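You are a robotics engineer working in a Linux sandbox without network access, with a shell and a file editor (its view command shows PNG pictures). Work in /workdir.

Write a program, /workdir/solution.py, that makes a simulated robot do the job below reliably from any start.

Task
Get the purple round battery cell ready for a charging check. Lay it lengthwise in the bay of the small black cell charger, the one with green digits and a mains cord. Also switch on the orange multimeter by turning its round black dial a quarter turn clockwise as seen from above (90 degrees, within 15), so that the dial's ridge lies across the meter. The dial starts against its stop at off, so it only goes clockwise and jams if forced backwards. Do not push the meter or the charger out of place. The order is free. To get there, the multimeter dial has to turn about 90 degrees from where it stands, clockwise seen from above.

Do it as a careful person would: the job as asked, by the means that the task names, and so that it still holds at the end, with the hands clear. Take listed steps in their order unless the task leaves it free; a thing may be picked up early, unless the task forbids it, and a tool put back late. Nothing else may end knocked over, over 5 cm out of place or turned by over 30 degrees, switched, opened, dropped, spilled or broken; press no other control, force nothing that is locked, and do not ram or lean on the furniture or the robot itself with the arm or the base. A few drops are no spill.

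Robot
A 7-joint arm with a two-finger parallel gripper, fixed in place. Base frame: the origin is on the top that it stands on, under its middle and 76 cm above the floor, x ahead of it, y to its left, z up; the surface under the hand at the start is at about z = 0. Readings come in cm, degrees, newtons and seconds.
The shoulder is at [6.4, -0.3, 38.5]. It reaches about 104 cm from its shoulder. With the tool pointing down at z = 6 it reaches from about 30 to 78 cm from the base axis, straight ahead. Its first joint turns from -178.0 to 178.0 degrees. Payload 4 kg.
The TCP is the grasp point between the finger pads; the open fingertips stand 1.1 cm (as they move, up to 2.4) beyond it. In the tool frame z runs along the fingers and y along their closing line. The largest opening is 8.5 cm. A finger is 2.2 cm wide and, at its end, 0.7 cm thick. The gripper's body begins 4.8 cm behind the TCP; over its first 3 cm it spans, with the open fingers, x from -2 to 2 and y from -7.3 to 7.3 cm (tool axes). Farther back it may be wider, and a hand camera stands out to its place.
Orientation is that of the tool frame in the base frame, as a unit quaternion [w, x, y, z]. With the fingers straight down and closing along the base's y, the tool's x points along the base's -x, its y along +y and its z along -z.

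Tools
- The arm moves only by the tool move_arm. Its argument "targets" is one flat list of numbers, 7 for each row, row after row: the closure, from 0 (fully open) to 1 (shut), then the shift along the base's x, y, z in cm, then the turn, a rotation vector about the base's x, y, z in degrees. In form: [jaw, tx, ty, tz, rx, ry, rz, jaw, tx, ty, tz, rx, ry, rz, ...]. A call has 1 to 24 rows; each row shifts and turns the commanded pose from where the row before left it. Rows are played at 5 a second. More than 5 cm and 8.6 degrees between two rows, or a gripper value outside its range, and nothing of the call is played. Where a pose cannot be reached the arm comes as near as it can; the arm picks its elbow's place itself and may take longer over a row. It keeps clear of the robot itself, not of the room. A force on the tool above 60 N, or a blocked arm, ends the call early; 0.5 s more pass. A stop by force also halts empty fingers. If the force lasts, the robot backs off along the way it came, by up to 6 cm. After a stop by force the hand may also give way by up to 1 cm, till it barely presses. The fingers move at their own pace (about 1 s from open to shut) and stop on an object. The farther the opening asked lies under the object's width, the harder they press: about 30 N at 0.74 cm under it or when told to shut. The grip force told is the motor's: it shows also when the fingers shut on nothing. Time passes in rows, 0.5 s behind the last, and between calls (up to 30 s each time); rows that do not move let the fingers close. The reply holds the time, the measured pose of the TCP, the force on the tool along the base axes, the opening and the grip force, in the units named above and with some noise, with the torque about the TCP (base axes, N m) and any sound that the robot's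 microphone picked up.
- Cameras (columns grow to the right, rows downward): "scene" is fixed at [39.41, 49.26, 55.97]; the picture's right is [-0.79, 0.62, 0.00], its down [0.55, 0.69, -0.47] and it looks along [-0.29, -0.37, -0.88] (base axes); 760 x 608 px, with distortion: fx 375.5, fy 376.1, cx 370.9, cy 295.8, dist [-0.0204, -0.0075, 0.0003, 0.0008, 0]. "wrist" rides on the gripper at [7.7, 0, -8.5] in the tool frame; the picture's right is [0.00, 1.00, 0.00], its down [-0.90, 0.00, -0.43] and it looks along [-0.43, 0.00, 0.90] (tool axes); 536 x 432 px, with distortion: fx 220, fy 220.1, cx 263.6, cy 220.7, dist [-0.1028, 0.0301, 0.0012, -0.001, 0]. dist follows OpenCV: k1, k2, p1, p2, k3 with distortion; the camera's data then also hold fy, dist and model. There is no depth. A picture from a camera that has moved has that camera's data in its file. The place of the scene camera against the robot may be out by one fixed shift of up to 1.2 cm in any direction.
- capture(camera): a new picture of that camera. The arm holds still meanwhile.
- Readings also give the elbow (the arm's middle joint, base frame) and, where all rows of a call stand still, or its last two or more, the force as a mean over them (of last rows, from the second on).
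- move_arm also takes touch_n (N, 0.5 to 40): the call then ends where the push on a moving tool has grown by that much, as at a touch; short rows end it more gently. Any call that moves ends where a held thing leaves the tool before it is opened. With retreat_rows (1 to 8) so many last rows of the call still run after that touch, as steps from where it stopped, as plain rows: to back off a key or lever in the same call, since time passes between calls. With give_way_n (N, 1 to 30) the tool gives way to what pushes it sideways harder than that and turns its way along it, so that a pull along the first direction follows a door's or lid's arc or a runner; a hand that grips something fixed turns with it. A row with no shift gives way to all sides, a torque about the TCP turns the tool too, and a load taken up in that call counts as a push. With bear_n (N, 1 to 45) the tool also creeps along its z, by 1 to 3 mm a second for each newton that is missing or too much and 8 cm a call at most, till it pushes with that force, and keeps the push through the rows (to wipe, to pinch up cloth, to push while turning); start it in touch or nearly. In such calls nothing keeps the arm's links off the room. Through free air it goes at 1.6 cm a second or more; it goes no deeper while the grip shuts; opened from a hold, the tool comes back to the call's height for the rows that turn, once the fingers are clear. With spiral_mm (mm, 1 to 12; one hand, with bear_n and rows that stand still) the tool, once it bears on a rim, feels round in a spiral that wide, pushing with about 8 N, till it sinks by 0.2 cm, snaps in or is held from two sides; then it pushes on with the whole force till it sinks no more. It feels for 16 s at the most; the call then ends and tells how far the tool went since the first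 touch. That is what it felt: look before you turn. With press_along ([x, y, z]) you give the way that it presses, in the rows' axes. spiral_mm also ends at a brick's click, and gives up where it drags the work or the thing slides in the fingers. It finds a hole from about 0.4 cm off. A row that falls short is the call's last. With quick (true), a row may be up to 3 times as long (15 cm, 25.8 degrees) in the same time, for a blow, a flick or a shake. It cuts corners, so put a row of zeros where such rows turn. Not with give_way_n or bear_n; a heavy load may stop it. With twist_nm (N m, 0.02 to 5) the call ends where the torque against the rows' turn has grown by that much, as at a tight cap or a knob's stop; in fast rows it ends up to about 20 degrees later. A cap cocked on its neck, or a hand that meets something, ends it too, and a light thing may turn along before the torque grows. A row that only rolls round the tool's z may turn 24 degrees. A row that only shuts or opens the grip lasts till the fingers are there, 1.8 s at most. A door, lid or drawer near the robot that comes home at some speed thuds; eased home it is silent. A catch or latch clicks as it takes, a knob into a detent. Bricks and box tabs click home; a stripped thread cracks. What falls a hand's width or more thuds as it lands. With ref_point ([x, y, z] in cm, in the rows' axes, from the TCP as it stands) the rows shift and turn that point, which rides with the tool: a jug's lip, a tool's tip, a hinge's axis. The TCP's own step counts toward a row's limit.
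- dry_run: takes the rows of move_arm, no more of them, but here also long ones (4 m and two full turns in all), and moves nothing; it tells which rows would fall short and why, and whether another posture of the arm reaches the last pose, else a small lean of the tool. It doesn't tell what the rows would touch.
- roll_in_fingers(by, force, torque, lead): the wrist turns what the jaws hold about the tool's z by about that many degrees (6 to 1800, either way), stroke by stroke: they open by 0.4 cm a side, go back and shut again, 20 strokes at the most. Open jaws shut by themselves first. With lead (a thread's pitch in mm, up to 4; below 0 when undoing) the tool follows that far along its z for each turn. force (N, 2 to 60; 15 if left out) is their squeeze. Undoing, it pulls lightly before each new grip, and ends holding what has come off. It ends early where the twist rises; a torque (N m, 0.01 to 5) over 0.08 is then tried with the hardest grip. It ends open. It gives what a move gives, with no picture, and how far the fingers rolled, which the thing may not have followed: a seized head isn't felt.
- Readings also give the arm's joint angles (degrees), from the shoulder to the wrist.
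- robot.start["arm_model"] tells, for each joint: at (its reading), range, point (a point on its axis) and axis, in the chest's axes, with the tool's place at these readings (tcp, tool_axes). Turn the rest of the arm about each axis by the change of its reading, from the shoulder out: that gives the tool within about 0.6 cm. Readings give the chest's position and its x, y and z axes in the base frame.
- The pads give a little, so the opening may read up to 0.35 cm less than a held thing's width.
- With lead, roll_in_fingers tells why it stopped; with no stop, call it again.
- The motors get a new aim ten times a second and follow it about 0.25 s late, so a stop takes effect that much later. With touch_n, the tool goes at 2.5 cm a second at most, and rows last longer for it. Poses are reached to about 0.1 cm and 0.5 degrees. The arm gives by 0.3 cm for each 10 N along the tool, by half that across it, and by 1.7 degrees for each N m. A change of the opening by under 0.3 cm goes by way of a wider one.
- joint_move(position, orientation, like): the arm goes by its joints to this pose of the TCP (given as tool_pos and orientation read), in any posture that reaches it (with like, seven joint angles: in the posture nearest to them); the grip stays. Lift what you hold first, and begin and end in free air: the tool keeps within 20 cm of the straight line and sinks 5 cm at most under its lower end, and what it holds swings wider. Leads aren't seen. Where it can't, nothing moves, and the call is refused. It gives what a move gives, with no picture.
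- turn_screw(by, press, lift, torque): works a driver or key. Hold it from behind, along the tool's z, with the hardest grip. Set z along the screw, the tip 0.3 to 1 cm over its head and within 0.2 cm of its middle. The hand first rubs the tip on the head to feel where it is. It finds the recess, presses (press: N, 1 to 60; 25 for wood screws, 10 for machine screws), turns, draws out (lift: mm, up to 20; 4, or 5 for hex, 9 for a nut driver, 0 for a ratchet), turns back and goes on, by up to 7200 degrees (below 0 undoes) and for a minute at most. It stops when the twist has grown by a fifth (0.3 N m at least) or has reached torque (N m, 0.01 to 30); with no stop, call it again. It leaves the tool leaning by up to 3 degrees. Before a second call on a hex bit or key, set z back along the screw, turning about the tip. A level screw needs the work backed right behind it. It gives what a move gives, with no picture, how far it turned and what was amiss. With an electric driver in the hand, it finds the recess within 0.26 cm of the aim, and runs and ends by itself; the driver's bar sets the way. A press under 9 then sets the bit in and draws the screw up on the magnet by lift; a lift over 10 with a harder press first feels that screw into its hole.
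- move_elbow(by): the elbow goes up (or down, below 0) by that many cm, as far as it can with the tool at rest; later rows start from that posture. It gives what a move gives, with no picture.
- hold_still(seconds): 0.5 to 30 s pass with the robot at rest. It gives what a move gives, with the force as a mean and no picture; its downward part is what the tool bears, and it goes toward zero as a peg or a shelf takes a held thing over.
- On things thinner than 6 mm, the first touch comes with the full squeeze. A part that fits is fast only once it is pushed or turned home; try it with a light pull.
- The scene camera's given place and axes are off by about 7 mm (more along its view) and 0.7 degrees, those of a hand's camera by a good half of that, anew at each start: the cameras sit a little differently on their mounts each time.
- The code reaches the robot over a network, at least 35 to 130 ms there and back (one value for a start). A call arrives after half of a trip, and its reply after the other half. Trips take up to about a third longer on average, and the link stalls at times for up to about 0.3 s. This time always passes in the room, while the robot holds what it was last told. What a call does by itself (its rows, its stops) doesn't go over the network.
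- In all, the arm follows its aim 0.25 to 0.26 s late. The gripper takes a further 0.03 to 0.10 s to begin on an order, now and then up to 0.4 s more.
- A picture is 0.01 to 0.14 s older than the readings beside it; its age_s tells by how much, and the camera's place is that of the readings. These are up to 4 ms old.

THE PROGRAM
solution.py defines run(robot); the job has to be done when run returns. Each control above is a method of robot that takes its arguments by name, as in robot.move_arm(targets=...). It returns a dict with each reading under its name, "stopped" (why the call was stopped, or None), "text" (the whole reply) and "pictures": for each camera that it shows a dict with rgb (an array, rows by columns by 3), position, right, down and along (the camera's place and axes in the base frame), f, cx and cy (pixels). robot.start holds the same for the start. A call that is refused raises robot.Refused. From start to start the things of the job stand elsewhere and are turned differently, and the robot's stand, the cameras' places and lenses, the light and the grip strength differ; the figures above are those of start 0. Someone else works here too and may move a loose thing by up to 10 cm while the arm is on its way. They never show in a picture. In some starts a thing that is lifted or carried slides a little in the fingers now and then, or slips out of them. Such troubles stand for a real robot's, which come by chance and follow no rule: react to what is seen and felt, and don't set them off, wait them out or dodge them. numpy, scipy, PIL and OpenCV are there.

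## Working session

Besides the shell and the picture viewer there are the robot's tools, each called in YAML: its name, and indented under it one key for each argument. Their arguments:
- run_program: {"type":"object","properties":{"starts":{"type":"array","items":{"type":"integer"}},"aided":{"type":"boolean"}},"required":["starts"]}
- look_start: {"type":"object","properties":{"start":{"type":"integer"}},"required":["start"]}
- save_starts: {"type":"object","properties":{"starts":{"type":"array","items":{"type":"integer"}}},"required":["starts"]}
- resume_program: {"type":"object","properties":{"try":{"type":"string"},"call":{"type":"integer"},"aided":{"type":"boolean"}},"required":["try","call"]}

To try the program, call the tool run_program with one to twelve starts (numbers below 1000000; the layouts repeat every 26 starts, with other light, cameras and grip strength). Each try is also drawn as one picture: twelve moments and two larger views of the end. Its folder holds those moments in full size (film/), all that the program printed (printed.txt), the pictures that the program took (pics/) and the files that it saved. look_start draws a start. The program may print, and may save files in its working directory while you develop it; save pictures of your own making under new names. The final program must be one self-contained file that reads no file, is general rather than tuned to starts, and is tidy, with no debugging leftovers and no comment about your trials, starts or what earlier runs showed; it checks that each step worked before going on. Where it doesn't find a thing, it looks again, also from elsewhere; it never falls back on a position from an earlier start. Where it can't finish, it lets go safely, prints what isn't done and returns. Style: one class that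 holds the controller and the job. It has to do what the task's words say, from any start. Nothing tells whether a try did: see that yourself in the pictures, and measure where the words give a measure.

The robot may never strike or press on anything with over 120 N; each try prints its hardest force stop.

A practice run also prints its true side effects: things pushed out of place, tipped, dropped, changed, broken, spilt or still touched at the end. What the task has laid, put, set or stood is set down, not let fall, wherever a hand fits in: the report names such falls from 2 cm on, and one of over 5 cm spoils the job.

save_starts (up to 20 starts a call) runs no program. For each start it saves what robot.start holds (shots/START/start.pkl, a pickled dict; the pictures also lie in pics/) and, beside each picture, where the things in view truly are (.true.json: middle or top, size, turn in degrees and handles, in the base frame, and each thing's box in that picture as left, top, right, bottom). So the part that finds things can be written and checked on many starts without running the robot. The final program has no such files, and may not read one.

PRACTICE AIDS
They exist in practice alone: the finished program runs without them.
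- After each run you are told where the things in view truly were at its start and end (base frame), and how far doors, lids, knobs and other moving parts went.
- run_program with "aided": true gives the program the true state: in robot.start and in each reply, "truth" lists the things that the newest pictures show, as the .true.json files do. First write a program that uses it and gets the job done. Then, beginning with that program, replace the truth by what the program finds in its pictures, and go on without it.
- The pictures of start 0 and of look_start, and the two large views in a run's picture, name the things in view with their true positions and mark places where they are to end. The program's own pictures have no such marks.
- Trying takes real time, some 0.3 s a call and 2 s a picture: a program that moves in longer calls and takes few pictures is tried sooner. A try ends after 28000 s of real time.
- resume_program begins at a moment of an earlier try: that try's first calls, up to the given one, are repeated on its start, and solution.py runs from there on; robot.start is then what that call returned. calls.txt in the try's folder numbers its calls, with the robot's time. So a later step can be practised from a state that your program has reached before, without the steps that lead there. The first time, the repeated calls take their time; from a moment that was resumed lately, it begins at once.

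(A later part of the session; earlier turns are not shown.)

```bash
cd /workdir/dev; ls; wc -l main.py; cat main.py | sed -n 1,420p
```

```text
base.py
build.sh
cal1.py
cal2.py
data.py
debug.py
main.py
off.py
orth.py
p_cam.py
p_find.py
p_fit.py
p_head.py
s1.png
s2.png
sheet.py
showlog.py
st.py
summ.py
t2.py
t3.py
t4.py
t_find.py
t_fit.py
v1.py
v2.py
v3.py
vis.py
722 main.py
"""Switch the multimeter on and lay the purple cell in the charger's bay.

Every place comes from the hand camera. Lengths are in cm, angles in degrees, forces in N.
The hand's attitude is (yaw, lean, pitch); at zero the fingers point down and close along the base's y.
"""
from itertools import combinations
from types import SimpleNamespace

import cv2
import numpy as np
from scipy.ndimage import gaussian_filter1d
from scipy.optimize import least_squares, minimize
from scipy.spatial.transform import Rotation

# The hand
FULL_OPENING = 8.5
FINGERTIP = 2.4             # how far the tips of nearly shut fingers stand beyond the TCP
ABOVE_FINGERS = 0.58        # share of the hand camera's rows that the fingers leave free
UP = np.array([0.0, 0.0, 1.0])

# Where the hand looks over the bench from
LOOKOUTS = [(45, 15), (27, 38), (50, 30), (45, -8), (24, 50), (34, 20)]
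LOOKOUT_HEIGHT = 34.0
READY_POSTURE = [18, 20, 0, 100, 0, 60, -18]

# The meter, from the middle of its dial, with x toward its display
METER_TOP, DIAL_TOP, RIDGE_TOP = 2.6, 2.87, 3.6
DIAL_RING = 1.55
METER_DISPLAY = (2.8, 4.7, -2.1, 2.1)

# The cell
CELL_RADIUS, CELL_HALF = 0.88, 3.22
GRASP_DEPTH = 1.75          # its axis lies this far beyond the TCP, so that the fingers can lower it into the bay
CARRY_HEIGHT = 8.0

# The charger, from the middle of its display, with x along the bay
CHARGER_TOP, BAY_WALL_TOP, CHARGER_HALF_WIDTH = 2.6, 1.9, 2.2
CHARGER_DISPLAY = (-0.67, 0.67, -1.57, 1.57)
SEAT_ALONG, SEAT_HEIGHT = 5.65, 1.9
BAY_LEAN = -10.0            # the hand leans away from the cabinet that stands beside the charger
BAY_APPROACH = [(-16.5, -6.5, 8.3), (-5.5, -1.0, 9.3), (-1.5, 0.7, 8.7), (SEAT_ALONG, 0.7, 7.3)]


def spin(degrees):
    return Rotation.from_euler('z', degrees, degrees=True).as_matrix()


def wrap(degrees, period=360):
    return (degrees + period / 2) % period - period / 2


def bearing(vector):
    return np.degrees(np.arctan2(vector[1], vector[0]))


def direction(heading, rise):
    return spin(heading) @ [np.cos(np.radians(rise)), 0, np.sin(np.radians(rise))]


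def hand_axes(attitude):
    return Rotation.from_euler('ZXY', attitude, degrees=True).as_matrix() * [-1, 1, -1]


def at_height(place, height):
    return np.array([place[0], place[1], height], float)


def ramp(values, low, high):
    """0 at low and 1 at high, with a straight slope between."""
    return np.clip((values - low) / (high - low), 0, 1)


def peak(values, i):
    """The place of the maximum at index i, between the samples."""
    before, at, after = values[i - 1:i + 2]
    return i + 0.5 * (before - after) / min(before - 2 * at + after, -1e-9)


def patch(x0, x1, y0, y1, z=0.0):
    """Points that fill a level rectangle."""
    x, y = np.meshgrid(np.linspace(x0, x1, int((x1 - x0) / 0.2) + 1), np.linspace(y0, y1, int((y1 - y0) / 0.2) + 1))
    return np.c_[x.ravel(), y.ravel(), np.full(x.size, z)]


def frame(x0, x1, y0, y1, grow=0.0):
    """Points along the sides of a level rectangle."""
    x0, x1, y0, y1 = x0 - grow, x1 + grow, y0 - grow, y1 + grow
    return np.vstack([patch(x0, x1, y0, y0), patch(x0, x1, y1, y1), patch(x0, x0, y0, y1), patch(x1, x1, y0, y1)])


def grid(centre, half, height, step):
    """A level, square grid of points."""
    x, y = np.meshgrid(*[np.arange(-round(half / step), round(half / step) + 1) * step] * 2)
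    return np.stack([x, y, 0 * x], -1) + at_height(centre, height)


class Job:
    """The controller and the job. A step that cannot be finished raises RuntimeError."""

    def __init__(self, robot):
        self.robot = robot
        self.jaw = 0.0
        self.mount = np.zeros(6)
        self.bench = self.meter = self.charger = self.cell = None
        self.note(robot.start)

    # ------------------------------------------------------------------ arm

    def note(self, reply):
        """Take in a reply's readings; the yaw is wound as the wrist is. True if the call ran to its end."""
        self.place = np.array(reply['tool_pos'], float)
        self.axes = Rotation.from_quat(np.roll(reply['orientation'], -1)).as_matrix()
        self.attitude = Rotation.from_matrix(self.axes * [-1, 1, -1]).as_euler('ZXY', degrees=True)
        wound = reply['joint angles'][6] - 180 + bearing(self.place)
        self.attitude[0] = wound + wrap(self.attitude[0] - wound)
        self.width, self.squeeze = reply['grip_width'], reply['finger_force']
        return not reply.get('stopped')

    def play(self, steps, **options):
        """Play steps of shift and turn with the present jaw."""
        for first in range(0, len(steps), 24):
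            rows = [float(value) for step in steps[first:first + 24] for value in (self.jaw, *step)]
            if not self.note(self.robot.move_arm(targets=rows, **options)):
                return False
        return True

    def move(self, place, attitude=None, step=4.0, **options):
        """Go in a straight line to this pose."""
        attitude = self.attitude if attitude is None else np.array(attitude, float)
        shift, turn = np.asarray(place, float) - self.place, attitude - self.attitude
        count = int(max(np.linalg.norm(shift) / step, np.linalg.norm(turn) / 8)) + 1
        path = [hand_axes(self.attitude + turn * k / count) for k in range(count + 1)]
        return self.play([(*shift / count, *Rotation.from_matrix(after @ before.T).as_rotvec(degrees=True))
                          for before, after in zip(path, path[1:])], **options)

    def move_exactly(self, place, attitude, step=4.0):
        """Go to this pose and take up what the arm falls short of it."""
        for _ in range(3):
            if not self.move(place, attitude, step):
                return False
            if np.linalg.norm(self.place - place) < 0.12:
                break
        return np.linalg.norm(self.place - place) < 0.3

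    def feel(self, shift, force, step=0.12):
        """Advance slowly; True if something pushed back with this force on the way."""
        return not self.move(self.place + shift, step=step, touch_n=force)

    def back_off(self, distance):
        return self.move(self.place - distance * self.axes[:, 2], step=1.5)

    def set_opening(self, opening):
        self.jaw = 1 - opening / FULL_OPENING
        self.play([np.zeros(6)] * 2)

    def holds_cell(self):
        return self.jaw == 1 and 1.4 < self.width < 2.1 and self.squeeze > 5

    @staticmethod
    def handy_yaw(yaw, place, period=360):
        """The equivalent of this yaw that winds the wrist least at this place."""
        middle = bearing(place) - 180
        return middle + wrap(yaw - middle, period)

    def travel(self, place, attitude):
        """Go across at the greater of the two heights."""
        height = max(self.place[2], place[2])
        for via, turned in ((at_height(self.place, height), None), (at_height(place, height), attitude), (place, attitude)):
            if np.linalg.norm(via - self.place) > 0.3 or turned is not None and abs(turned - self.attitude).max() > 1:
                if not self.move(via, turned):
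                    raise RuntimeError('the arm was stopped on its way')

    # ------------------------------------------------------------------ camera

    def look(self):
        return self.view_of(self.robot.capture(camera='wrist')['pictures']['wrist'])

    @staticmethod
    def view_of(picture):
        """A picture's colours on a log scale, with its camera's data."""
        axes = np.array([picture['right'], picture['down'], picture['along']], float).T
        lens = [[picture['f'], 0, picture['cx']], [0, picture.get('fy', picture['f']), picture['cy']], [0, 0, 1]]
        return SimpleNamespace(log=np.log(np.asarray(picture['rgb'], np.float32) + 6), lens=np.array(lens, float),
                               dist=np.array(picture.get('dist', np.zeros(5)), float),
                               place=np.array(picture['position'], float), axes=Rotation.from_matrix(axes).as_matrix())

    def camera(self, view):
        """Place and axes of the hand camera, corrected for how it sits on its mount."""
        turn = cv2.Rodrigues(np.radians(self.mount[3:]))[0]
        return view.place + view.axes @ self.mount[:3], view.axes @ turn

    def project(self, view, points):
        place, axes = self.camera(view)
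        local = (np.asarray(points, float) - place) @ axes
        depth = np.maximum(local[..., 2], 1e-3)
        x, y = local[..., 0] / depth, local[..., 1] / depth
        r2 = np.minimum(x * x + y * y, 9)
        k1, k2, p1, p2, k3 = view.dist
        gain = 1 + r2 * (k1 + r2 * (k2 + r2 * k3))
        u = x * gain + 2 * p1 * x * y + p2 * (r2 + 2 * x * x)
        v = y * gain + 2 * p2 * x * y + p1 * (r2 + 2 * y * y)
        return np.stack([u, v], -1) * view.lens.diagonal()[:2] + view.lens[:2, 2]

    def on_bench(self, view, pixels):
        """Where the rays through these pixels meet the bench top."""
        place, axes = self.camera(view)
        flat = cv2.undistortPointsIter(pixels.reshape(-1, 1, 2), view.lens, view.dist, None, None, (3, 20, 1e-8))
        rays = np.c_[flat.reshape(-1, 2), np.ones(len(flat))] @ axes.T
        return place - rays * (place[2] / rays[:, 2])[:, None]

    def sample(self, view, image, points):
        """The image's values at points in the room; 0 outside the picture."""
        pixels = np.clip(self.project(view, points), -10, 2000).astype(np.float32)
        values = cv2.remap(image, pixels.reshape(-1, pixels.shape[-2], 2), None, cv2.INTER_LINEAR)
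        return values.reshape(pixels.shape[:-1] + image.shape[2:])

    def edge_gap(self, view, place):
        """How far to either side of an edge it is probed: a pixel and a half at that distance."""
        return 1.5 * np.linalg.norm(view.place - place) / view.lens[0, 0]

    @staticmethod
    def bench_colour(view):
        """Red and blue against green on the bench top, the reference for all hues."""
        colour = view.log[:int(ABOVE_FINGERS * len(view.log))].reshape(-1, 3)
        hue = colour[:, [0, 2]] - colour[:, [1]]
        warmth = hue[:, 0] - hue[:, 1]
        return np.median(hue[warmth > np.median(warmth)], axis=0)

    def hues(self, view):
        """Maps of the colours that tell the things apart; the last four run from 0 to 1."""
        log = cv2.GaussianBlur(view.log, (0, 0), 0.7)
        red = log[..., 0] - log[..., 1] - self.bench[0]
        blue = log[..., 2] - log[..., 1] - self.bench[1]
        warmth, magenta = red - blue, red + 0.55 * blue
        free = (np.arange(len(log)) < ABOVE_FINGERS * len(log))[:, None]
        return SimpleNamespace(light=log.mean(-1), warmth=warmth, magenta=magenta,
                               orange=ramp(warmth, 0.1, 0.6) * ramp(blue, 0.0, -0.3),
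                               grey=ramp(warmth, -0.25, -0.6) * free,
                               green=ramp(np.minimum(-0.3 - red, 0.55 - blue), 0.05, 0.3),
                               purple=ramp(magenta, 0.1, 0.45) * ramp(warmth, 0.15, -0.2))

    def bench_matches(self, a, b, reach):
        """Pixels of two views that show the same specks of the bench top."""
        step, size = 0.1, 13
        slack = round(reach / step)
        points = grid((a.place + b.place) / 2, 22, 0, step)
        textures, usable = [], True
        for view in (a, b):
            colour = self.sample(view, view.log, points)
            warmth = cv2.GaussianBlur(colour[..., 0] - colour[..., 2], (0, 0), 3) - self.bench[0] + self.bench[1]
            light = colour.mean(-1)
            usable = usable & (light > 1.7) & (abs(warmth) < 0.4)
            textures.append(cv2.GaussianBlur(light, (0, 0), 1.2) - cv2.GaussianBlur(light, (0, 0), 5))
        mask = cv2.erode(usable.astype(np.uint8), np.ones((2 * size + 5,) * 2))
        edge = size + slack
        mask[:edge] = mask[-edge:] = mask[:, :edge] = mask[:, -edge:] = 0
        specks = cv2.goodFeaturesToTrack(textures[0], 120, 0.01, 10, mask=mask, blockSize=11)
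        pairs = []
        for x, y in [] if specks is None else specks.reshape(-1, 2).astype(int):
            fit = cv2.matchTemplate(textures[1][y - edge:y + edge + 1, x - edge:x + edge + 1],
                                    textures[0][y - size:y + size + 1, x - size:x + size + 1], cv2.TM_CCOEFF_NORMED)
            _, best, _, (i, j) = cv2.minMaxLoc(fit)
            if best > 0.8 and 0 < i < 2 * slack and 0 < j < 2 * slack:
                shift = np.array([peak(fit[j], i) - slack, peak(fit[:, i], j) - slack, 0])
                pairs.append([points[y, x], points[y, x] + step * shift])
        pairs = np.reshape(pairs, (-1, 2, 3))
        return self.project(a, pairs[:, 0]), self.project(b, pairs[:, 1])

    def calibrate(self, views):
        """Find the camera's seat on its mount that makes all views agree on the bench top."""
        def misfit(mount):
            self.mount = mount
            gaps = [(self.on_bench(a, in_a) - self.on_bench(b, in_b))[:, :2].ravel() for a, b, in_a, in_b in matches]
            return np.r_[np.concatenate(gaps) / 0.03, mount / [0.4, 0.4, 0.8, 0.4, 0.4, 0.4]]

        self.mount = np.zeros(6)
        for reach in (2.5, 0.8):
            matches = [(a, b, *self.bench_matches(a, b, reach)) for a, b in combinations(views, 2)]
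            matches = [match for match in matches if len(match[2]) >= 4]
            if len(matches) < 4:
                return False
            for scale in (8, 1):
                self.mount = least_squares(misfit, self.mount, loss='cauchy', f_scale=scale).x
        return np.median(abs(misfit(self.mount))) < 3 and abs(self.mount).max() < 3

    # ------------------------------------------------------------------ finding things

    def search(self, view, parts, centre, reach, least):
        """The place and heading, level with the centre, where a pattern of (map, points) pairs scores best."""
        step = 0.25
        size = round(max(np.linalg.norm(shape, axis=1).max() for _, shape in parts) / step) + 1
        points = grid(centre, reach + size * step, centre[2], step)
        maps = [self.sample(view, image, points) for image, _ in parts]
        inside = np.linalg.norm(points - centre, axis=-1) <= reach
        best = None
        for heading in range(0, 360, 6):
            score = inside.astype(np.float32)
            for values, (_, shape) in zip(maps, parts):
                x, y, _ = np.round(shape @ spin(heading).T / step).astype(int).T + size
                kernel = np.zeros((2 * size + 1,) * 2, np.float32)
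                np.add.at(kernel, (y, x), 1 / len(shape))
                score *= cv2.filter2D(values, -1, kernel)
            if score.max() > least:
                least = score.max()
                best = SimpleNamespace(place=points.reshape(-1, 3)[score.argmax()], heading=heading, score=least)
        return best

    def fit_edges(self, view, images, edges, guess, spread, rough_images=None):
        """Adjust a model, first roughly and then finely, so that each image falls most steeply across its edges.

        edges(values) gives, for each image, points on the high and on the low side.
        Returns the values and the contrast reached in each image.
        """
        def contrasts(values):
            return np.array([self.sample(view, image, high).mean() - self.sample(view, image, low).mean()
                             for image, (high, low) in zip(smooth, edges(values))])

        def cost(steps):
            return 0.002 * steps @ steps - contrasts(guess + steps * spread).sum()

        guess, spread = np.array(guess, float), np.array(spread, float)
        steps = np.zeros(len(guess))
        for stage, blur, size in ((rough_images or images, 2.0, 1.0), (images, 0.5, 0.3)):
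            smooth = [cv2.GaussianBlur(image, (0, 0), blur) for image in stage]
            simplex = steps + size * np.eye(len(guess) + 1, len(guess), -1)
            steps = minimize(cost, steps, method='Nelder-Mead',
                             options=dict(initial_simplex=simplex, xatol=0.02, fatol=1e-4)).x
        return guess + steps * spread, contrasts(guess + steps * spread)

    def fit_level(self, view, parts, thing):
        """Refine a level thing's place and heading from (image, high points, low points) in its own frame."""
        def edges(values):
            turn, place = spin(values[2]).T, at_height(values, thing.place[2])
            return [(high @ turn + place, low @ turn + place) for _, high, low in parts]

        values, contrast = self.fit_edges(view, [part[0] for part in parts], edges,
                                          [*thing.place[:2], thing.heading], [0.25, 0.25, 4])
        return SimpleNamespace(place=at_height(values, thing.place[2]), heading=values[2], contrast=contrast)

    def spot_meter(self, view, near, reach):
        """The meter, by its orange rim, dark face and pale display."""
        hue = self.hues(view)
        contrast = hue.light - cv2.blur(hue.light, (41, 41))
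        parts = [(hue.orange, frame(-4.4, 6.2, -2.9, 2.9)),
                 (hue.grey * ramp(contrast, 0.5, 0.0), patch(-2.0, 2.0, -2.0, 2.0)),
                 (hue.grey * ramp(contrast, -0.2, 0.2), patch(3.2, 4.4, -1.6, 1.6))]
        return self.search(view, parts, at_height(near, METER_TOP), reach, 0.2)

    def fit_meter(self, view, meter):
        """The meter from close by, with the heading of the white pointer on the dial's ridge."""
        light = self.hues(view).light
        around = np.radians(np.arange(360))
        circle = np.c_[np.cos(around), np.sin(around), 0 * around]
        meter = self.fit_level(view, [(light, DIAL_RING * circle[::4], (DIAL_RING - 0.25) * circle[::4]),
                                      (light, frame(*METER_DISPLAY, -0.1), frame(*METER_DISPLAY, 0.1))], meter)
        spokes = at_height(meter.place, RIDGE_TOP) + np.linspace(0.55, 1.1, 8)[:, None, None] * circle
        shine = self.sample(view, light, spokes).mean(0)
        shine = gaussian_filter1d(shine, 4, mode='wrap') - gaussian_filter1d(shine, 20, mode='wrap')
        meter.pointer = float(shine.argmax())
        return meter if meter.contrast.min() > 0.2 and shine.max() > 0.15 else None

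    def spot_charger(self, view, near, reach):
        """The charger, by its green display at the end of a long dark body."""
        hue = self.hues(view)
        beside = np.vstack([patch(-1.5, 7, -3, -3), patch(-1.5, 7, 3, 3), patch(-2.8, -2.8, -2, 2)])
        parts = [(hue.green, patch(-0.4, 0.4, -1.3, 1.3)),
                 (hue.grey * (1 - hue.green), patch(1.2, 8.0, -1.8, 1.8)),
                 (1 - 0.7 * hue.grey, beside)]
        return self.search(view, parts, at_height(near, CHARGER_TOP), reach, 0.6)

    def fit_charger(self, view, charger):
        """The charger, from the edges of its display and of its sides."""
        hue, gap = self.hues(view), self.edge_gap(view, charger.place)
        aside = (self.camera(view)[0] - charger.place) @ spin(charger.heading)[:, 1]
        walls = [(-1.3, 1.3, CHARGER_TOP), (2.3, 3.5 if gap < 0.15 else 8.5, BAY_WALL_TOP)]

        def sides(half):
            return np.vstack([patch(x0, x1, side * half, side * half,
                                    (0.2 if side * aside > CHARGER_HALF_WIDTH else top) - CHARGER_TOP)
                              for side in (-1, 1) for x0, x1, top in walls])

        parts = [(np.clip(-hue.magenta, 0, 1), frame(*CHARGER_DISPLAY, -gap), frame(*CHARGER_DISPLAY, gap)),
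                 (np.clip(hue.warmth, -0.8, 0), sides(CHARGER_HALF_WIDTH + gap), sides(CHARGER_HALF_WIDTH - gap))]
        charger = self.fit_level(view, parts, charger)
        return charger if charger.contrast[0] > 0.2 else None

    def spot_cell(self, view, near, reach, least, height=CELL_RADIUS):
        """The cell, as a purple bar of its size with no purple around it."""
        purple = self.hues(view).purple
        parts = [(purple, patch(-3.0, 3.0, -0.6, 0.6)),
                 (1 - purple, frame(-3.9, 3.9, -1.5, 1.5)),
                 (1 - purple, np.vstack([patch(end, end, -0.6, 0.6) for end in (-4.3, 4.3)]))]
        return self.search(view, parts, at_height(near, height), reach, least)

    def cell_outline(self, view, centre, axis, grow):
        """Points on the cell's outline in this view: its sides, and its ends clear of the metal poles."""
        sight = self.camera(view)[0] - centre
        facing = sight - (sight @ axis) * axis
        facing /= np.linalg.norm(facing)
        across = np.cross(axis, facing)
        radius, half = CELL_RADIUS + grow, CELL_HALF + grow
        along = np.linspace(-3.0, 3.0, 25)[:, None] * axis
        ends = []
        for end in (-1, 1):
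            face_seen = end * sight @ axis > CELL_HALF
            angles = np.linspace(32, 64, 6) if face_seen else np.linspace(5, 60, 6)
            angles = np.radians(np.r_[-angles, angles])[:, None]
            rim = np.sin(angles) * across + np.cos(angles) * (-facing if face_seen else facing)
            ends.append(end * half * axis + (radius - 0.02) * rim)
        return centre + np.vstack([along + radius * across, along - radius * across]), centre + np.vstack(ends)

    def fit_cell(self, view, pose, guess, spread):
        """Fit the cell's outline; pose(values) gives its middle and its axis."""
        def edges(values):
            return zip(*(self.cell_outline(view, *pose(values), grow) for grow in (-gap, gap)))

        def hull(pixels):
            return cv2.fillConvexPoly(np.zeros_like(sleeve), cv2.convexHull(np.round(pixels).astype(np.int32)), 1)

        place, axis = pose(np.array(guess, float))
```

```bash
cd /workdir/dev; sed -n 420,730p main.py; cat debug.py; cat build.sh; cat summ.py; cat off.py
```

```text
        place, axis = pose(np.array(guess, float))
        gap = self.edge_gap(view, place)
        red, green, blue = cv2.split(cv2.GaussianBlur(np.exp(view.log) - 6, (0, 0), 0.6))
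        sleeve = red * np.exp(-self.bench[0]) + 0.37 * blue * np.exp(-self.bench[1]) - 1.37 * green
        sleeve /= max(5, np.percentile(self.sample(view, sleeve, place + np.linspace(-3, 3, 25)[:, None] * axis), 75))
        nearby = hull(self.project(view, np.vstack(self.cell_outline(view, place, axis, 0.9))))
        purple = np.argwhere(nearby * self.hues(view).purple * (sleeve > 0.2) > 0.5)[:, ::-1]
        if len(purple) < 30:
            return None
        values, contrast = self.fit_edges(view, [0.6 * np.clip(sleeve, 0, 1.5)] * 2, edges, guess, spread,
                                          [0.5 * hull(purple)] * 2)
        place, axis = pose(values)
        cell = SimpleNamespace(place=place, axis=axis, heading=bearing(axis), values=values, contrast=contrast)
        return cell if contrast.min() > 0.1 else None

    def lying_cell(self, view, near, reach, height=CELL_RADIUS):
        """The cell where it lies level, or None."""
        rough = self.spot_cell(view, near, reach, 0.55, height)
        return rough and self.fit_cell(view, lambda v: (at_height(v, height), spin(v[2])[:, 0]),
                                       [*rough.place[:2], rough.heading], [0.3, 0.3, 5])

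    def held_cell(self, view):
        """The cell in the fingers, or None. Its values are its middle in the tool's frame, its skew and its pitch."""
        def pose(values):
            return self.place + self.axes @ values[:3], self.axes @ direction(*values[3:])

        expected = self.place + GRASP_DEPTH * self.axes[:, 2]
        rough = self.spot_cell(view, expected, 3.0, 0.4, expected[2])
        return rough and self.fit_cell(view, pose, [(rough.place - expected) @ self.axes[:, 0], 0, GRASP_DEPTH, 0, 0],
                                       [0.3, 0.1, 0.25, 1, 1])

    def plus_sign(self, view, cell):
        """How purple the end facing the camera is: the sleeve rings the plus button, the minus end is bare."""
        axis = cell.axis * np.sign((view.place - cell.place) @ cell.axis)
        face = [cell.place + CELL_HALF * axis + aside * np.cross(axis, UP) + rise * UP
                for aside in (-0.55, -0.45, 0.45, 0.55) for rise in (-0.2, -0.1, 0.0, 0.1)]
        return self.sample(view, self.hues(view).magenta, np.array(face)).mean()

    # ------------------------------------------------------------------ survey

    def look_out(self, spot):
        self.set_opening(FULL_OPENING)
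        self.travel(at_height(spot, LOOKOUT_HEIGHT), (-180, 0, 0))
        return self.look()

    def survey(self):
        """Find the three things from above and calibrate the hand camera over the bench."""
        self.travel(at_height(LOOKOUTS[0], LOOKOUT_HEIGHT), (-180, 0, 0))
        self.note(self.robot.joint_move(position=[*LOOKOUTS[0], LOOKOUT_HEIGHT], orientation=[0, 1, 0, 0],
                                        like=READY_POSTURE))
        views, charger_view = [], None
        for spot in LOOKOUTS:
            views.append(self.look_out(spot))
            view = views[-1]
            if self.bench is None:
                self.bench = self.bench_colour(view)
            self.meter = self.meter or self.spot_meter(view, spot, 35)
            self.cell = self.cell or self.spot_cell(view, spot, 35, 0.7)
            charger = self.spot_charger(view, spot, 35)
            if charger:
                self.charger, charger_view = charger, view
            if len(views) > 1 and self.meter and self.cell and self.charger:
                break
        views = views[:2]
        middle = self.meter.place if self.meter else at_height(LOOKOUTS[0], 0)
        for shift, height, yaw in (((-4, 8), 14, -270), ((-4, -2), 14, -90), ((-7, 0), 9, -180),
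                                   ((-8, 4), 18, -225), ((-8, 0), 18, -135)):
            self.travel(at_height(middle[:2] + shift, height), (yaw, 0, 0))
            views.append(self.look())
            if len(views) >= 5 and self.calibrate(views):
                break
        else:
            raise RuntimeError('the hand camera could not be calibrated')
        if self.charger:
            self.charger = self.spot_charger(charger_view, self.charger.place, 4) or self.charger
            self.charger = self.fit_charger(charger_view, self.charger) or self.charger

    # ------------------------------------------------------------------ the meter

    def inspect_meter(self):
        """Measure the meter and its pointer from straight above, looking again from higher up if need be."""
        if not self.meter:
            raise RuntimeError('the meter was not found')
        self.set_opening(FULL_OPENING)
        for height, yaw in ((9, -180), (16, -180), (9, -225), (12, -135), (9, -180)):
            self.travel(at_height(self.meter.place + 7 * spin(yaw)[:, 0], height), (yaw, 0, 0))
            view = self.look()
            rough = self.spot_meter(view, self.meter.place, 14)
            if rough:
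                below = np.linalg.norm((rough.place - view.place)[:2]) < 3
                self.meter = rough
                meter = below and self.fit_meter(view, rough)
                if meter:
                    self.meter = meter
                    return meter
        raise RuntimeError('the dial could not be made out')

    def turn_dial(self, meter, angle):
        """Pinch the ridge and turn it clockwise, bearing down so that the meter does not turn along."""
        yaw = self.handy_yaw(meter.pointer - angle / 2, meter.place, 180) + angle / 2
        above = at_height(meter.place, RIDGE_TOP + FINGERTIP + 0.6)
        self.set_opening(1.9)
        self.travel(above, (yaw, 0, 0))
        self.move_exactly(above, (yaw, 0, 0))
        touched = self.feel(-2.0 * UP, 3, step=0.1)
        if touched and abs(self.place[2] - FINGERTIP - DIAL_TOP) < 0.4:
            self.set_opening(0.42)
            if 0.3 < self.width < 0.9 and self.play([np.zeros(6)] * 6, bear_n=12):
                count = int(np.ceil(abs(angle) / 6))
                self.play([(0, 0, 0, 0, 0, -angle / count)] * count + [np.zeros(6)] * 2, bear_n=12)
            self.set_opening(1.7)
        self.back_off(3.5)

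    def switch_meter_on(self):
        """At off the pointer faces the display; turn it until it stands a quarter turn clockwise of that."""
        for tries_left in (3, 2, 1, 0):
            meter = self.inspect_meter()
            missing = 90 - wrap(meter.heading - meter.pointer)
            if abs(missing) <= (6 if tries_left else 13):
                return
            if tries_left:
                self.turn_dial(meter, missing)
        raise RuntimeError(f'the dial is {missing:.0f} degrees from its goal')

    # ------------------------------------------------------------------ the cell

    def find_cell(self):
        """Look for the cell where it was last, then from higher up, then from the lookouts."""
        if self.cell:
            for height in (self.place[2], 20):
                self.travel(at_height(self.place, max(height, CARRY_HEIGHT)), self.attitude * [1, 0, 0])
                cell = self.spot_cell(self.look(), self.cell.place, 16, 0.6)
                if cell:
                    return cell
        for spot in LOOKOUTS:
            cell = self.spot_cell(self.look_out(spot), spot, 35, 0.65)
            if cell:
                return cell
        raise RuntimeError('the cell was not found')

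    def hover_over_cell(self):
        """Come to rest over the cell with the camera on the side of its plus end; returns that yaw."""
        yaw, other_end = None, None
        for _ in range(10):
            if yaw is None:
                yaw = self.handy_yaw(self.attitude[0] + wrap(self.cell.heading - self.attitude[0], 180), self.cell.place)
            self.set_opening(3.4)
            self.travel(at_height(self.cell.place - 3 * spin(yaw)[:, 0], CARRY_HEIGHT), (yaw, 0, 0))
            view = self.look()
            before, cell = self.cell, self.lying_cell(view, self.cell.place, 13)
            self.cell = cell or self.find_cell()
            if not cell or np.linalg.norm(cell.place - before.place) > 1 or abs(wrap(cell.heading - yaw, 180)) > 10:
                yaw, other_end = None, None
                continue
            sign = self.plus_sign(view, cell)
            if sign > 0.3 or other_end is not None and sign > other_end - 0.02:
                return yaw + wrap(cell.heading - yaw, 180)
            yaw, other_end = self.handy_yaw(yaw + 180, cell.place), min(sign, 0.0 if other_end is not None else sign)
        raise RuntimeError('the cell would not stay in sight')

    def pick_cell(self):
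        """Take the cell by its middle, checking just before the fingers close that it still lies between them."""
        for _ in range(7):
            attitude = (self.hover_over_cell(), 0, 0)
            grasp = self.cell.place + GRASP_DEPTH * UP
            self.set_opening(2.9)
            self.move_exactly(grasp + 3.6 * UP, attitude)
            self.feel((grasp[2] + 0.1 - self.place[2]) * UP, 4, step=0.25)
            blocked = self.place[2] > grasp[2] + 0.35
            cell = self.lying_cell(self.look(), self.cell.place, 2.0)
            if cell and not blocked and np.linalg.norm(cell.place - self.cell.place) < 0.5:
                self.move(cell.place + GRASP_DEPTH * UP, attitude)
                self.set_opening(0)
                if self.holds_cell():
                    return
                self.set_opening(2.9)
            self.move(at_height(self.place, CARRY_HEIGHT))
        raise RuntimeError('the cell could not be grasped')

    def by_charger(self, along, aside, height):
        return at_height(self.charger.place + spin(self.charger.heading) @ [along, aside, 0], height)

    def bay_attitude(self):
        """The fingers close across the bay, and the camera is on the side of the plus contact."""
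        return np.array([self.handy_yaw(self.charger.heading, self.charger.place), BAY_LEAN, 0])

    def carry_to_bay(self):
        """Carry the cell low over the bench, turning where there is room. False if it is lost on the way."""
        legs = [(at_height(self.place, CARRY_HEIGHT), None, 1.5),
                (self.by_charger(*BAY_APPROACH[0]), self.bay_attitude() * [1, 0, 0], 3.0)]
        legs += [(self.by_charger(*spot), self.bay_attitude(), 2.0) for spot in BAY_APPROACH[1:]]
        for place, attitude, step in legs:
            arrived = self.move(place, attitude, step)
            self.cell.place = at_height(self.place, CELL_RADIUS)
            if not self.holds_cell():
                return False
            if not arrived:
                raise RuntimeError('the way to the charger is blocked')
        return True

    def lower_into_bay(self):
        """Line the held cell up with the bay by sight and lower it between the contacts. False if it is lost."""
        nudges = iter([0.0, -0.25, 0.25, 0.0, -0.45, 0.45])
        nudge = next(nudges)
        for _ in range(16):
            view = self.look()
            held = self.holds_cell() and self.held_cell(view)
            if not held:
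                return False
            self.charger = self.fit_charger(view, self.charger)
            pitch = held.values[4] if abs(held.values[4]) > 4 else 0
            attitude = self.bay_attitude() + [0, 0, pitch]
            above = self.by_charger(SEAT_ALONG + nudge, 0, SEAT_HEIGHT + 2.2)
            miss = above - held.place
            if np.linalg.norm(miss[:2]) > 0.14 or abs(miss[2]) > 0.4 or abs(attitude - self.attitude).max() > 3:
                self.move_exactly(above - hand_axes(attitude) @ held.values[:3], attitude, step=1.0)
                continue
            self.feel(-2.3 * UP, 8, step=0.1)
            if not self.holds_cell():
                return False
            if (self.place + self.axes @ held.values[:3])[2] < SEAT_HEIGHT + 1.25:
                return True
            self.move(self.place + 1.5 * UP, step=1.0)
            nudge = next(nudges, None)
            if nudge is None:
                break
        raise RuntimeError('the cell would not go into the bay')

    def cell_in_bay(self):
        """Look from above whether the cell lies lengthwise in the bay, seated or not."""
        self.set_opening(3.4)
        self.move(self.by_charger(*BAY_APPROACH[-1]), self.bay_attitude(), step=1.5)
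        view = self.look()
        self.charger = self.fit_charger(view, self.charger) or self.charger
        seat, turn = self.by_charger(SEAT_ALONG, 0, SEAT_HEIGHT), spin(self.charger.heading)
        cell = self.fit_cell(view, lambda v: (seat + turn @ v[:3], turn @ direction(*v[3:])),
                             [0, 0, 0.4, 0, 0], [0.2, 0.2, 0.4, 3, 2])
        return cell is not None and all(abs(cell.values) < [0.7, 0.6, 1.6, 8, 16])

    def press_cell(self, along):
        """Press on the cell with the shut fingertips; returns how far its top then is above a seated cell's."""
        attitude = self.bay_attitude()
        top = self.by_charger(SEAT_ALONG + along, 0, SEAT_HEIGHT + CELL_RADIUS)
        self.set_opening(0.1)
        self.move_exactly(top + 2.0 * UP - FINGERTIP * hand_axes(attitude)[:, 2], attitude, step=1.0)
        self.feel(-3.0 * UP, 10, step=0.15)
        tip = self.place + FINGERTIP * self.axes[:, 2]
        self.back_off(2.5)
        return tip[2] - top[2]

    def seat_cell(self):
        """Press a cell that lies in the bay down between the contacts; True once it is seen and felt to be home."""
        for presses in ([0], [1.8, -1.8, 0], [-1.8, 1.8, 0]):
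            if not self.cell_in_bay():
                return False
            proud = [self.press_cell(along) for along in presses][-1]
            if abs(proud) < 0.25:
                return self.cell_in_bay()
        return False

    def leave_bay(self):
        for spot in BAY_APPROACH[-2::-1]:
            self.move(self.by_charger(*spot) + 2 * UP, self.bay_attitude(), step=2.5)

    def load_charger(self):
        if not self.charger:
            raise RuntimeError('the charger was not found')
        self.cell = self.cell or self.find_cell()
        for _ in range(6):
            self.pick_cell()
            if self.carry_to_bay() and self.lower_into_bay():
                self.set_opening(2.4)
                self.back_off(3.0)
                done = self.seat_cell()
                self.leave_bay()
                if done:
                    return
                raise RuntimeError('the cell is not seated')
            self.set_opening(3.4)
            self.cell = self.find_cell()
        raise RuntimeError('the cell kept slipping')

    # ------------------------------------------------------------------ the job

    def attempt(self, step, otherwise):
        try:
            step()
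            return True
        except (RuntimeError, self.robot.Refused) as trouble:
            print(f'Not done: {otherwise} ({trouble}).')
            return False

    def run(self):
        if not self.attempt(self.survey, 'neither the meter nor the cell'):
            return
        switched = self.attempt(self.switch_meter_on, 'the meter is not switched on')
        loaded = self.attempt(self.load_charger, 'the cell is not seated in the charger')
        if switched and loaded:
            print('Done: the meter is on and the cell lies in the charger.')


def run(robot):
    Job(robot).run()


# ---- development logging
import time as _t, pickle as _pk
def _fmt(x):
    if isinstance(x, SimpleNamespace):
        return '{' + ' '.join(f'{k}={_fmt(v)}' for k, v in vars(x).items() if k not in ('log', 'lens', 'dist', 'axes')) + '}'
    if isinstance(x, (np.ndarray, list, tuple)):
        try: return str(np.round(np.array(x, float), 2).tolist())
        except Exception: return '..'
    if isinstance(x, (float, np.floating)): return f'{x:.2f}'
    return str(x)
class _Spy:
    def __init__(s, robot): s._r = robot; s.start = robot.start; s.Refused = robot.Refused; s.f = open('log.txt', 'w'); s.n = 0; s.pics = []; s.job = None; s.truth = {}
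    def w(s, *a): print(*a, file=s.f, flush=True)
    def __getattr__(s, name):
        def call(**kw):
            r = getattr(s._r, name)(**kw); s.n += 1
            for x in r.get('truth') or []: s.truth[x['name']] = x
            if name == 'capture':
                j = s.job; c = s.truth.get('round cell')
                s.pics.append(dict(r['pictures'][kw['camera']], tag=s.n, p=j.place, R=j.axes, att=j.attitude, mount=j.mount, bench=j.bench, cell=c, width=j.width))
                s.w(f'#{s.n} capture pic{len(s.pics)-1}', *((c['centre'], c['yaw'], c.get('tilt'), 'tool', _fmt((np.array(c['centre']) - j.place) @ j.axes)) if c else ()))
            else:
                t = r['text']; snd = t[t.find('heard'):].split('\n')[0][:60] if 'heard' in t else ''
                s.w(f"#{s.n} {name[:5]} n={len(kw.get('targets', [])) // 7}", {k: v for k, v in kw.items() if k in ('touch_n', 'bear_n')} or '', 't', r['time_s'], r['tool_pos'], 'j7', r['joint angles'][6], 'F', r['force'], 'w', r['grip_width'], r['finger_force'], ('STOP ' + r['stopped'][:70]) if r['stopped'] else '', snd, *(('cell', _fmt((np.array(s.truth['round cell']['centre']) - r['tool_pos']) @ Rotation.from_quat(np.roll(r['orientation'], -1)).as_matrix())) if 'round cell' in s.truth and 1.4 < r['grip_width'] < 1.85 and r['finger_force'] > 3 else ()))
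            return r
        return call
def run(robot):
    spy = _Spy(robot); job = Job(spy); spy.job = job
    for name in dir(Job):
        if name in ('calibrate', 'plus_sign', 'cell_in_bay', 'press_cell', 'seat_cell', 'fit_cell', 'lower_into_bay', 'carry_to_bay', 'hover_over_cell', 'find_cell', 'fit_meter', 'fit_charger', 'pick_cell', 'free_grasp', 'resting_cell', 'cell_in_space') or name.startswith('spot_'):
            def wrapd(f, name):
                def g(*a, **k):
                    r = f(*a, **k); spy.w('   ', name, _fmt(r), _fmt(job.mount) if name == 'calibrate' else ''); return r
                return g
            setattr(job, name, wrapd(getattr(job, name), name))
    try: job.run()
    finally: _pk.dump(dict(log=spy.pics, truth=spy.truth), open('log.pkl', 'wb'))
cd /workdir/dev
if [ "$1" = final ]; then cp main.py ../solution.py; else cat main.py debug.py > ../solution.py; fi
python -m py_compile ../solution.py && echo built
import sys,glob,re,os
import numpy as np
for a in sys.argv[1:]:
  for d in sorted(glob.glob(f'/workdir/runs/{a}*'),key=lambda p:int(p.split('start')[-1].split('_')[0])):
    if not os.path.exists(d+'/log.txt'): continue
    t=open(d+'/log.txt').read().split('\n'); out=[]; last=None; lastc=None
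    for l in t:
        m=re.search(r' cell \[(.*)\]',l); n=l.split()[0] if l else ''
        pos=re.search(r't [\d.]+ (\[.*?\])',l)
        if m:
            v=np.array(eval(m.group(1)))
            if last is None: out.append(f'grip{v.round(1).tolist()}@{pos.group(1)}'); last=v
            elif np.linalg.norm(v-last)>0.2: out.append(f'SLIDE{n}{v.round(1).tolist()}@{pos.group(1)}'); last=v
        elif ' move_' in l and ' w ' in l and float(l.split(' w ')[1].split()[0])>2.2: last=None
        m=re.search(r'capture pic\d+ (\[.*?\]) (\S+)',l)
        if m:
            c=np.array(eval(m.group(1)))
            if c[2]<1.2 and (lastc is None or np.linalg.norm(c-lastc)>0.4): out.append(f'cell{c[:2].tolist()}{float(m.group(2)):.0f}'); lastc=c
        if 'STOP' in l and 'changed by' not in l: out.append(f'{n}STOP@{pos.group(1)}'+l.split('STOP')[1][:60])
        elif 'STOP' in l and "'touch_n': 8" in l: out.append('ins'+str(eval(pos.group(1))[2]))
        for k in ('plus_sign','press_cell','seat_cell','cell_in_bay'):
            if l.strip().startswith(k): out.append(k[:5]+'='+l.split()[1])
        if 'thud' in l: out.append('thud')
    print(d.split('/')[-1],' '.join(out).replace(', ',','))
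import pickle,time,sys
from main import *
from data import start
np.set_printoptions(suppress=True,precision=2,linewidth=200)
def job(mount=None,bench=None):
    j=Job.__new__(Job); j.mount=np.zeros(6) if mount is None else mount; j.bench=bench; return j
def load(run):
    D=pickle.load(open(f'../runs/{run}/log.pkl','rb')); return D['log'],D['truth']
def at(l):
    j=job(l['mount'],l['bench']); j.place=l['p']; j.axes=l['R']; j.attitude=l['att']; return j,j.view_of(l)
```

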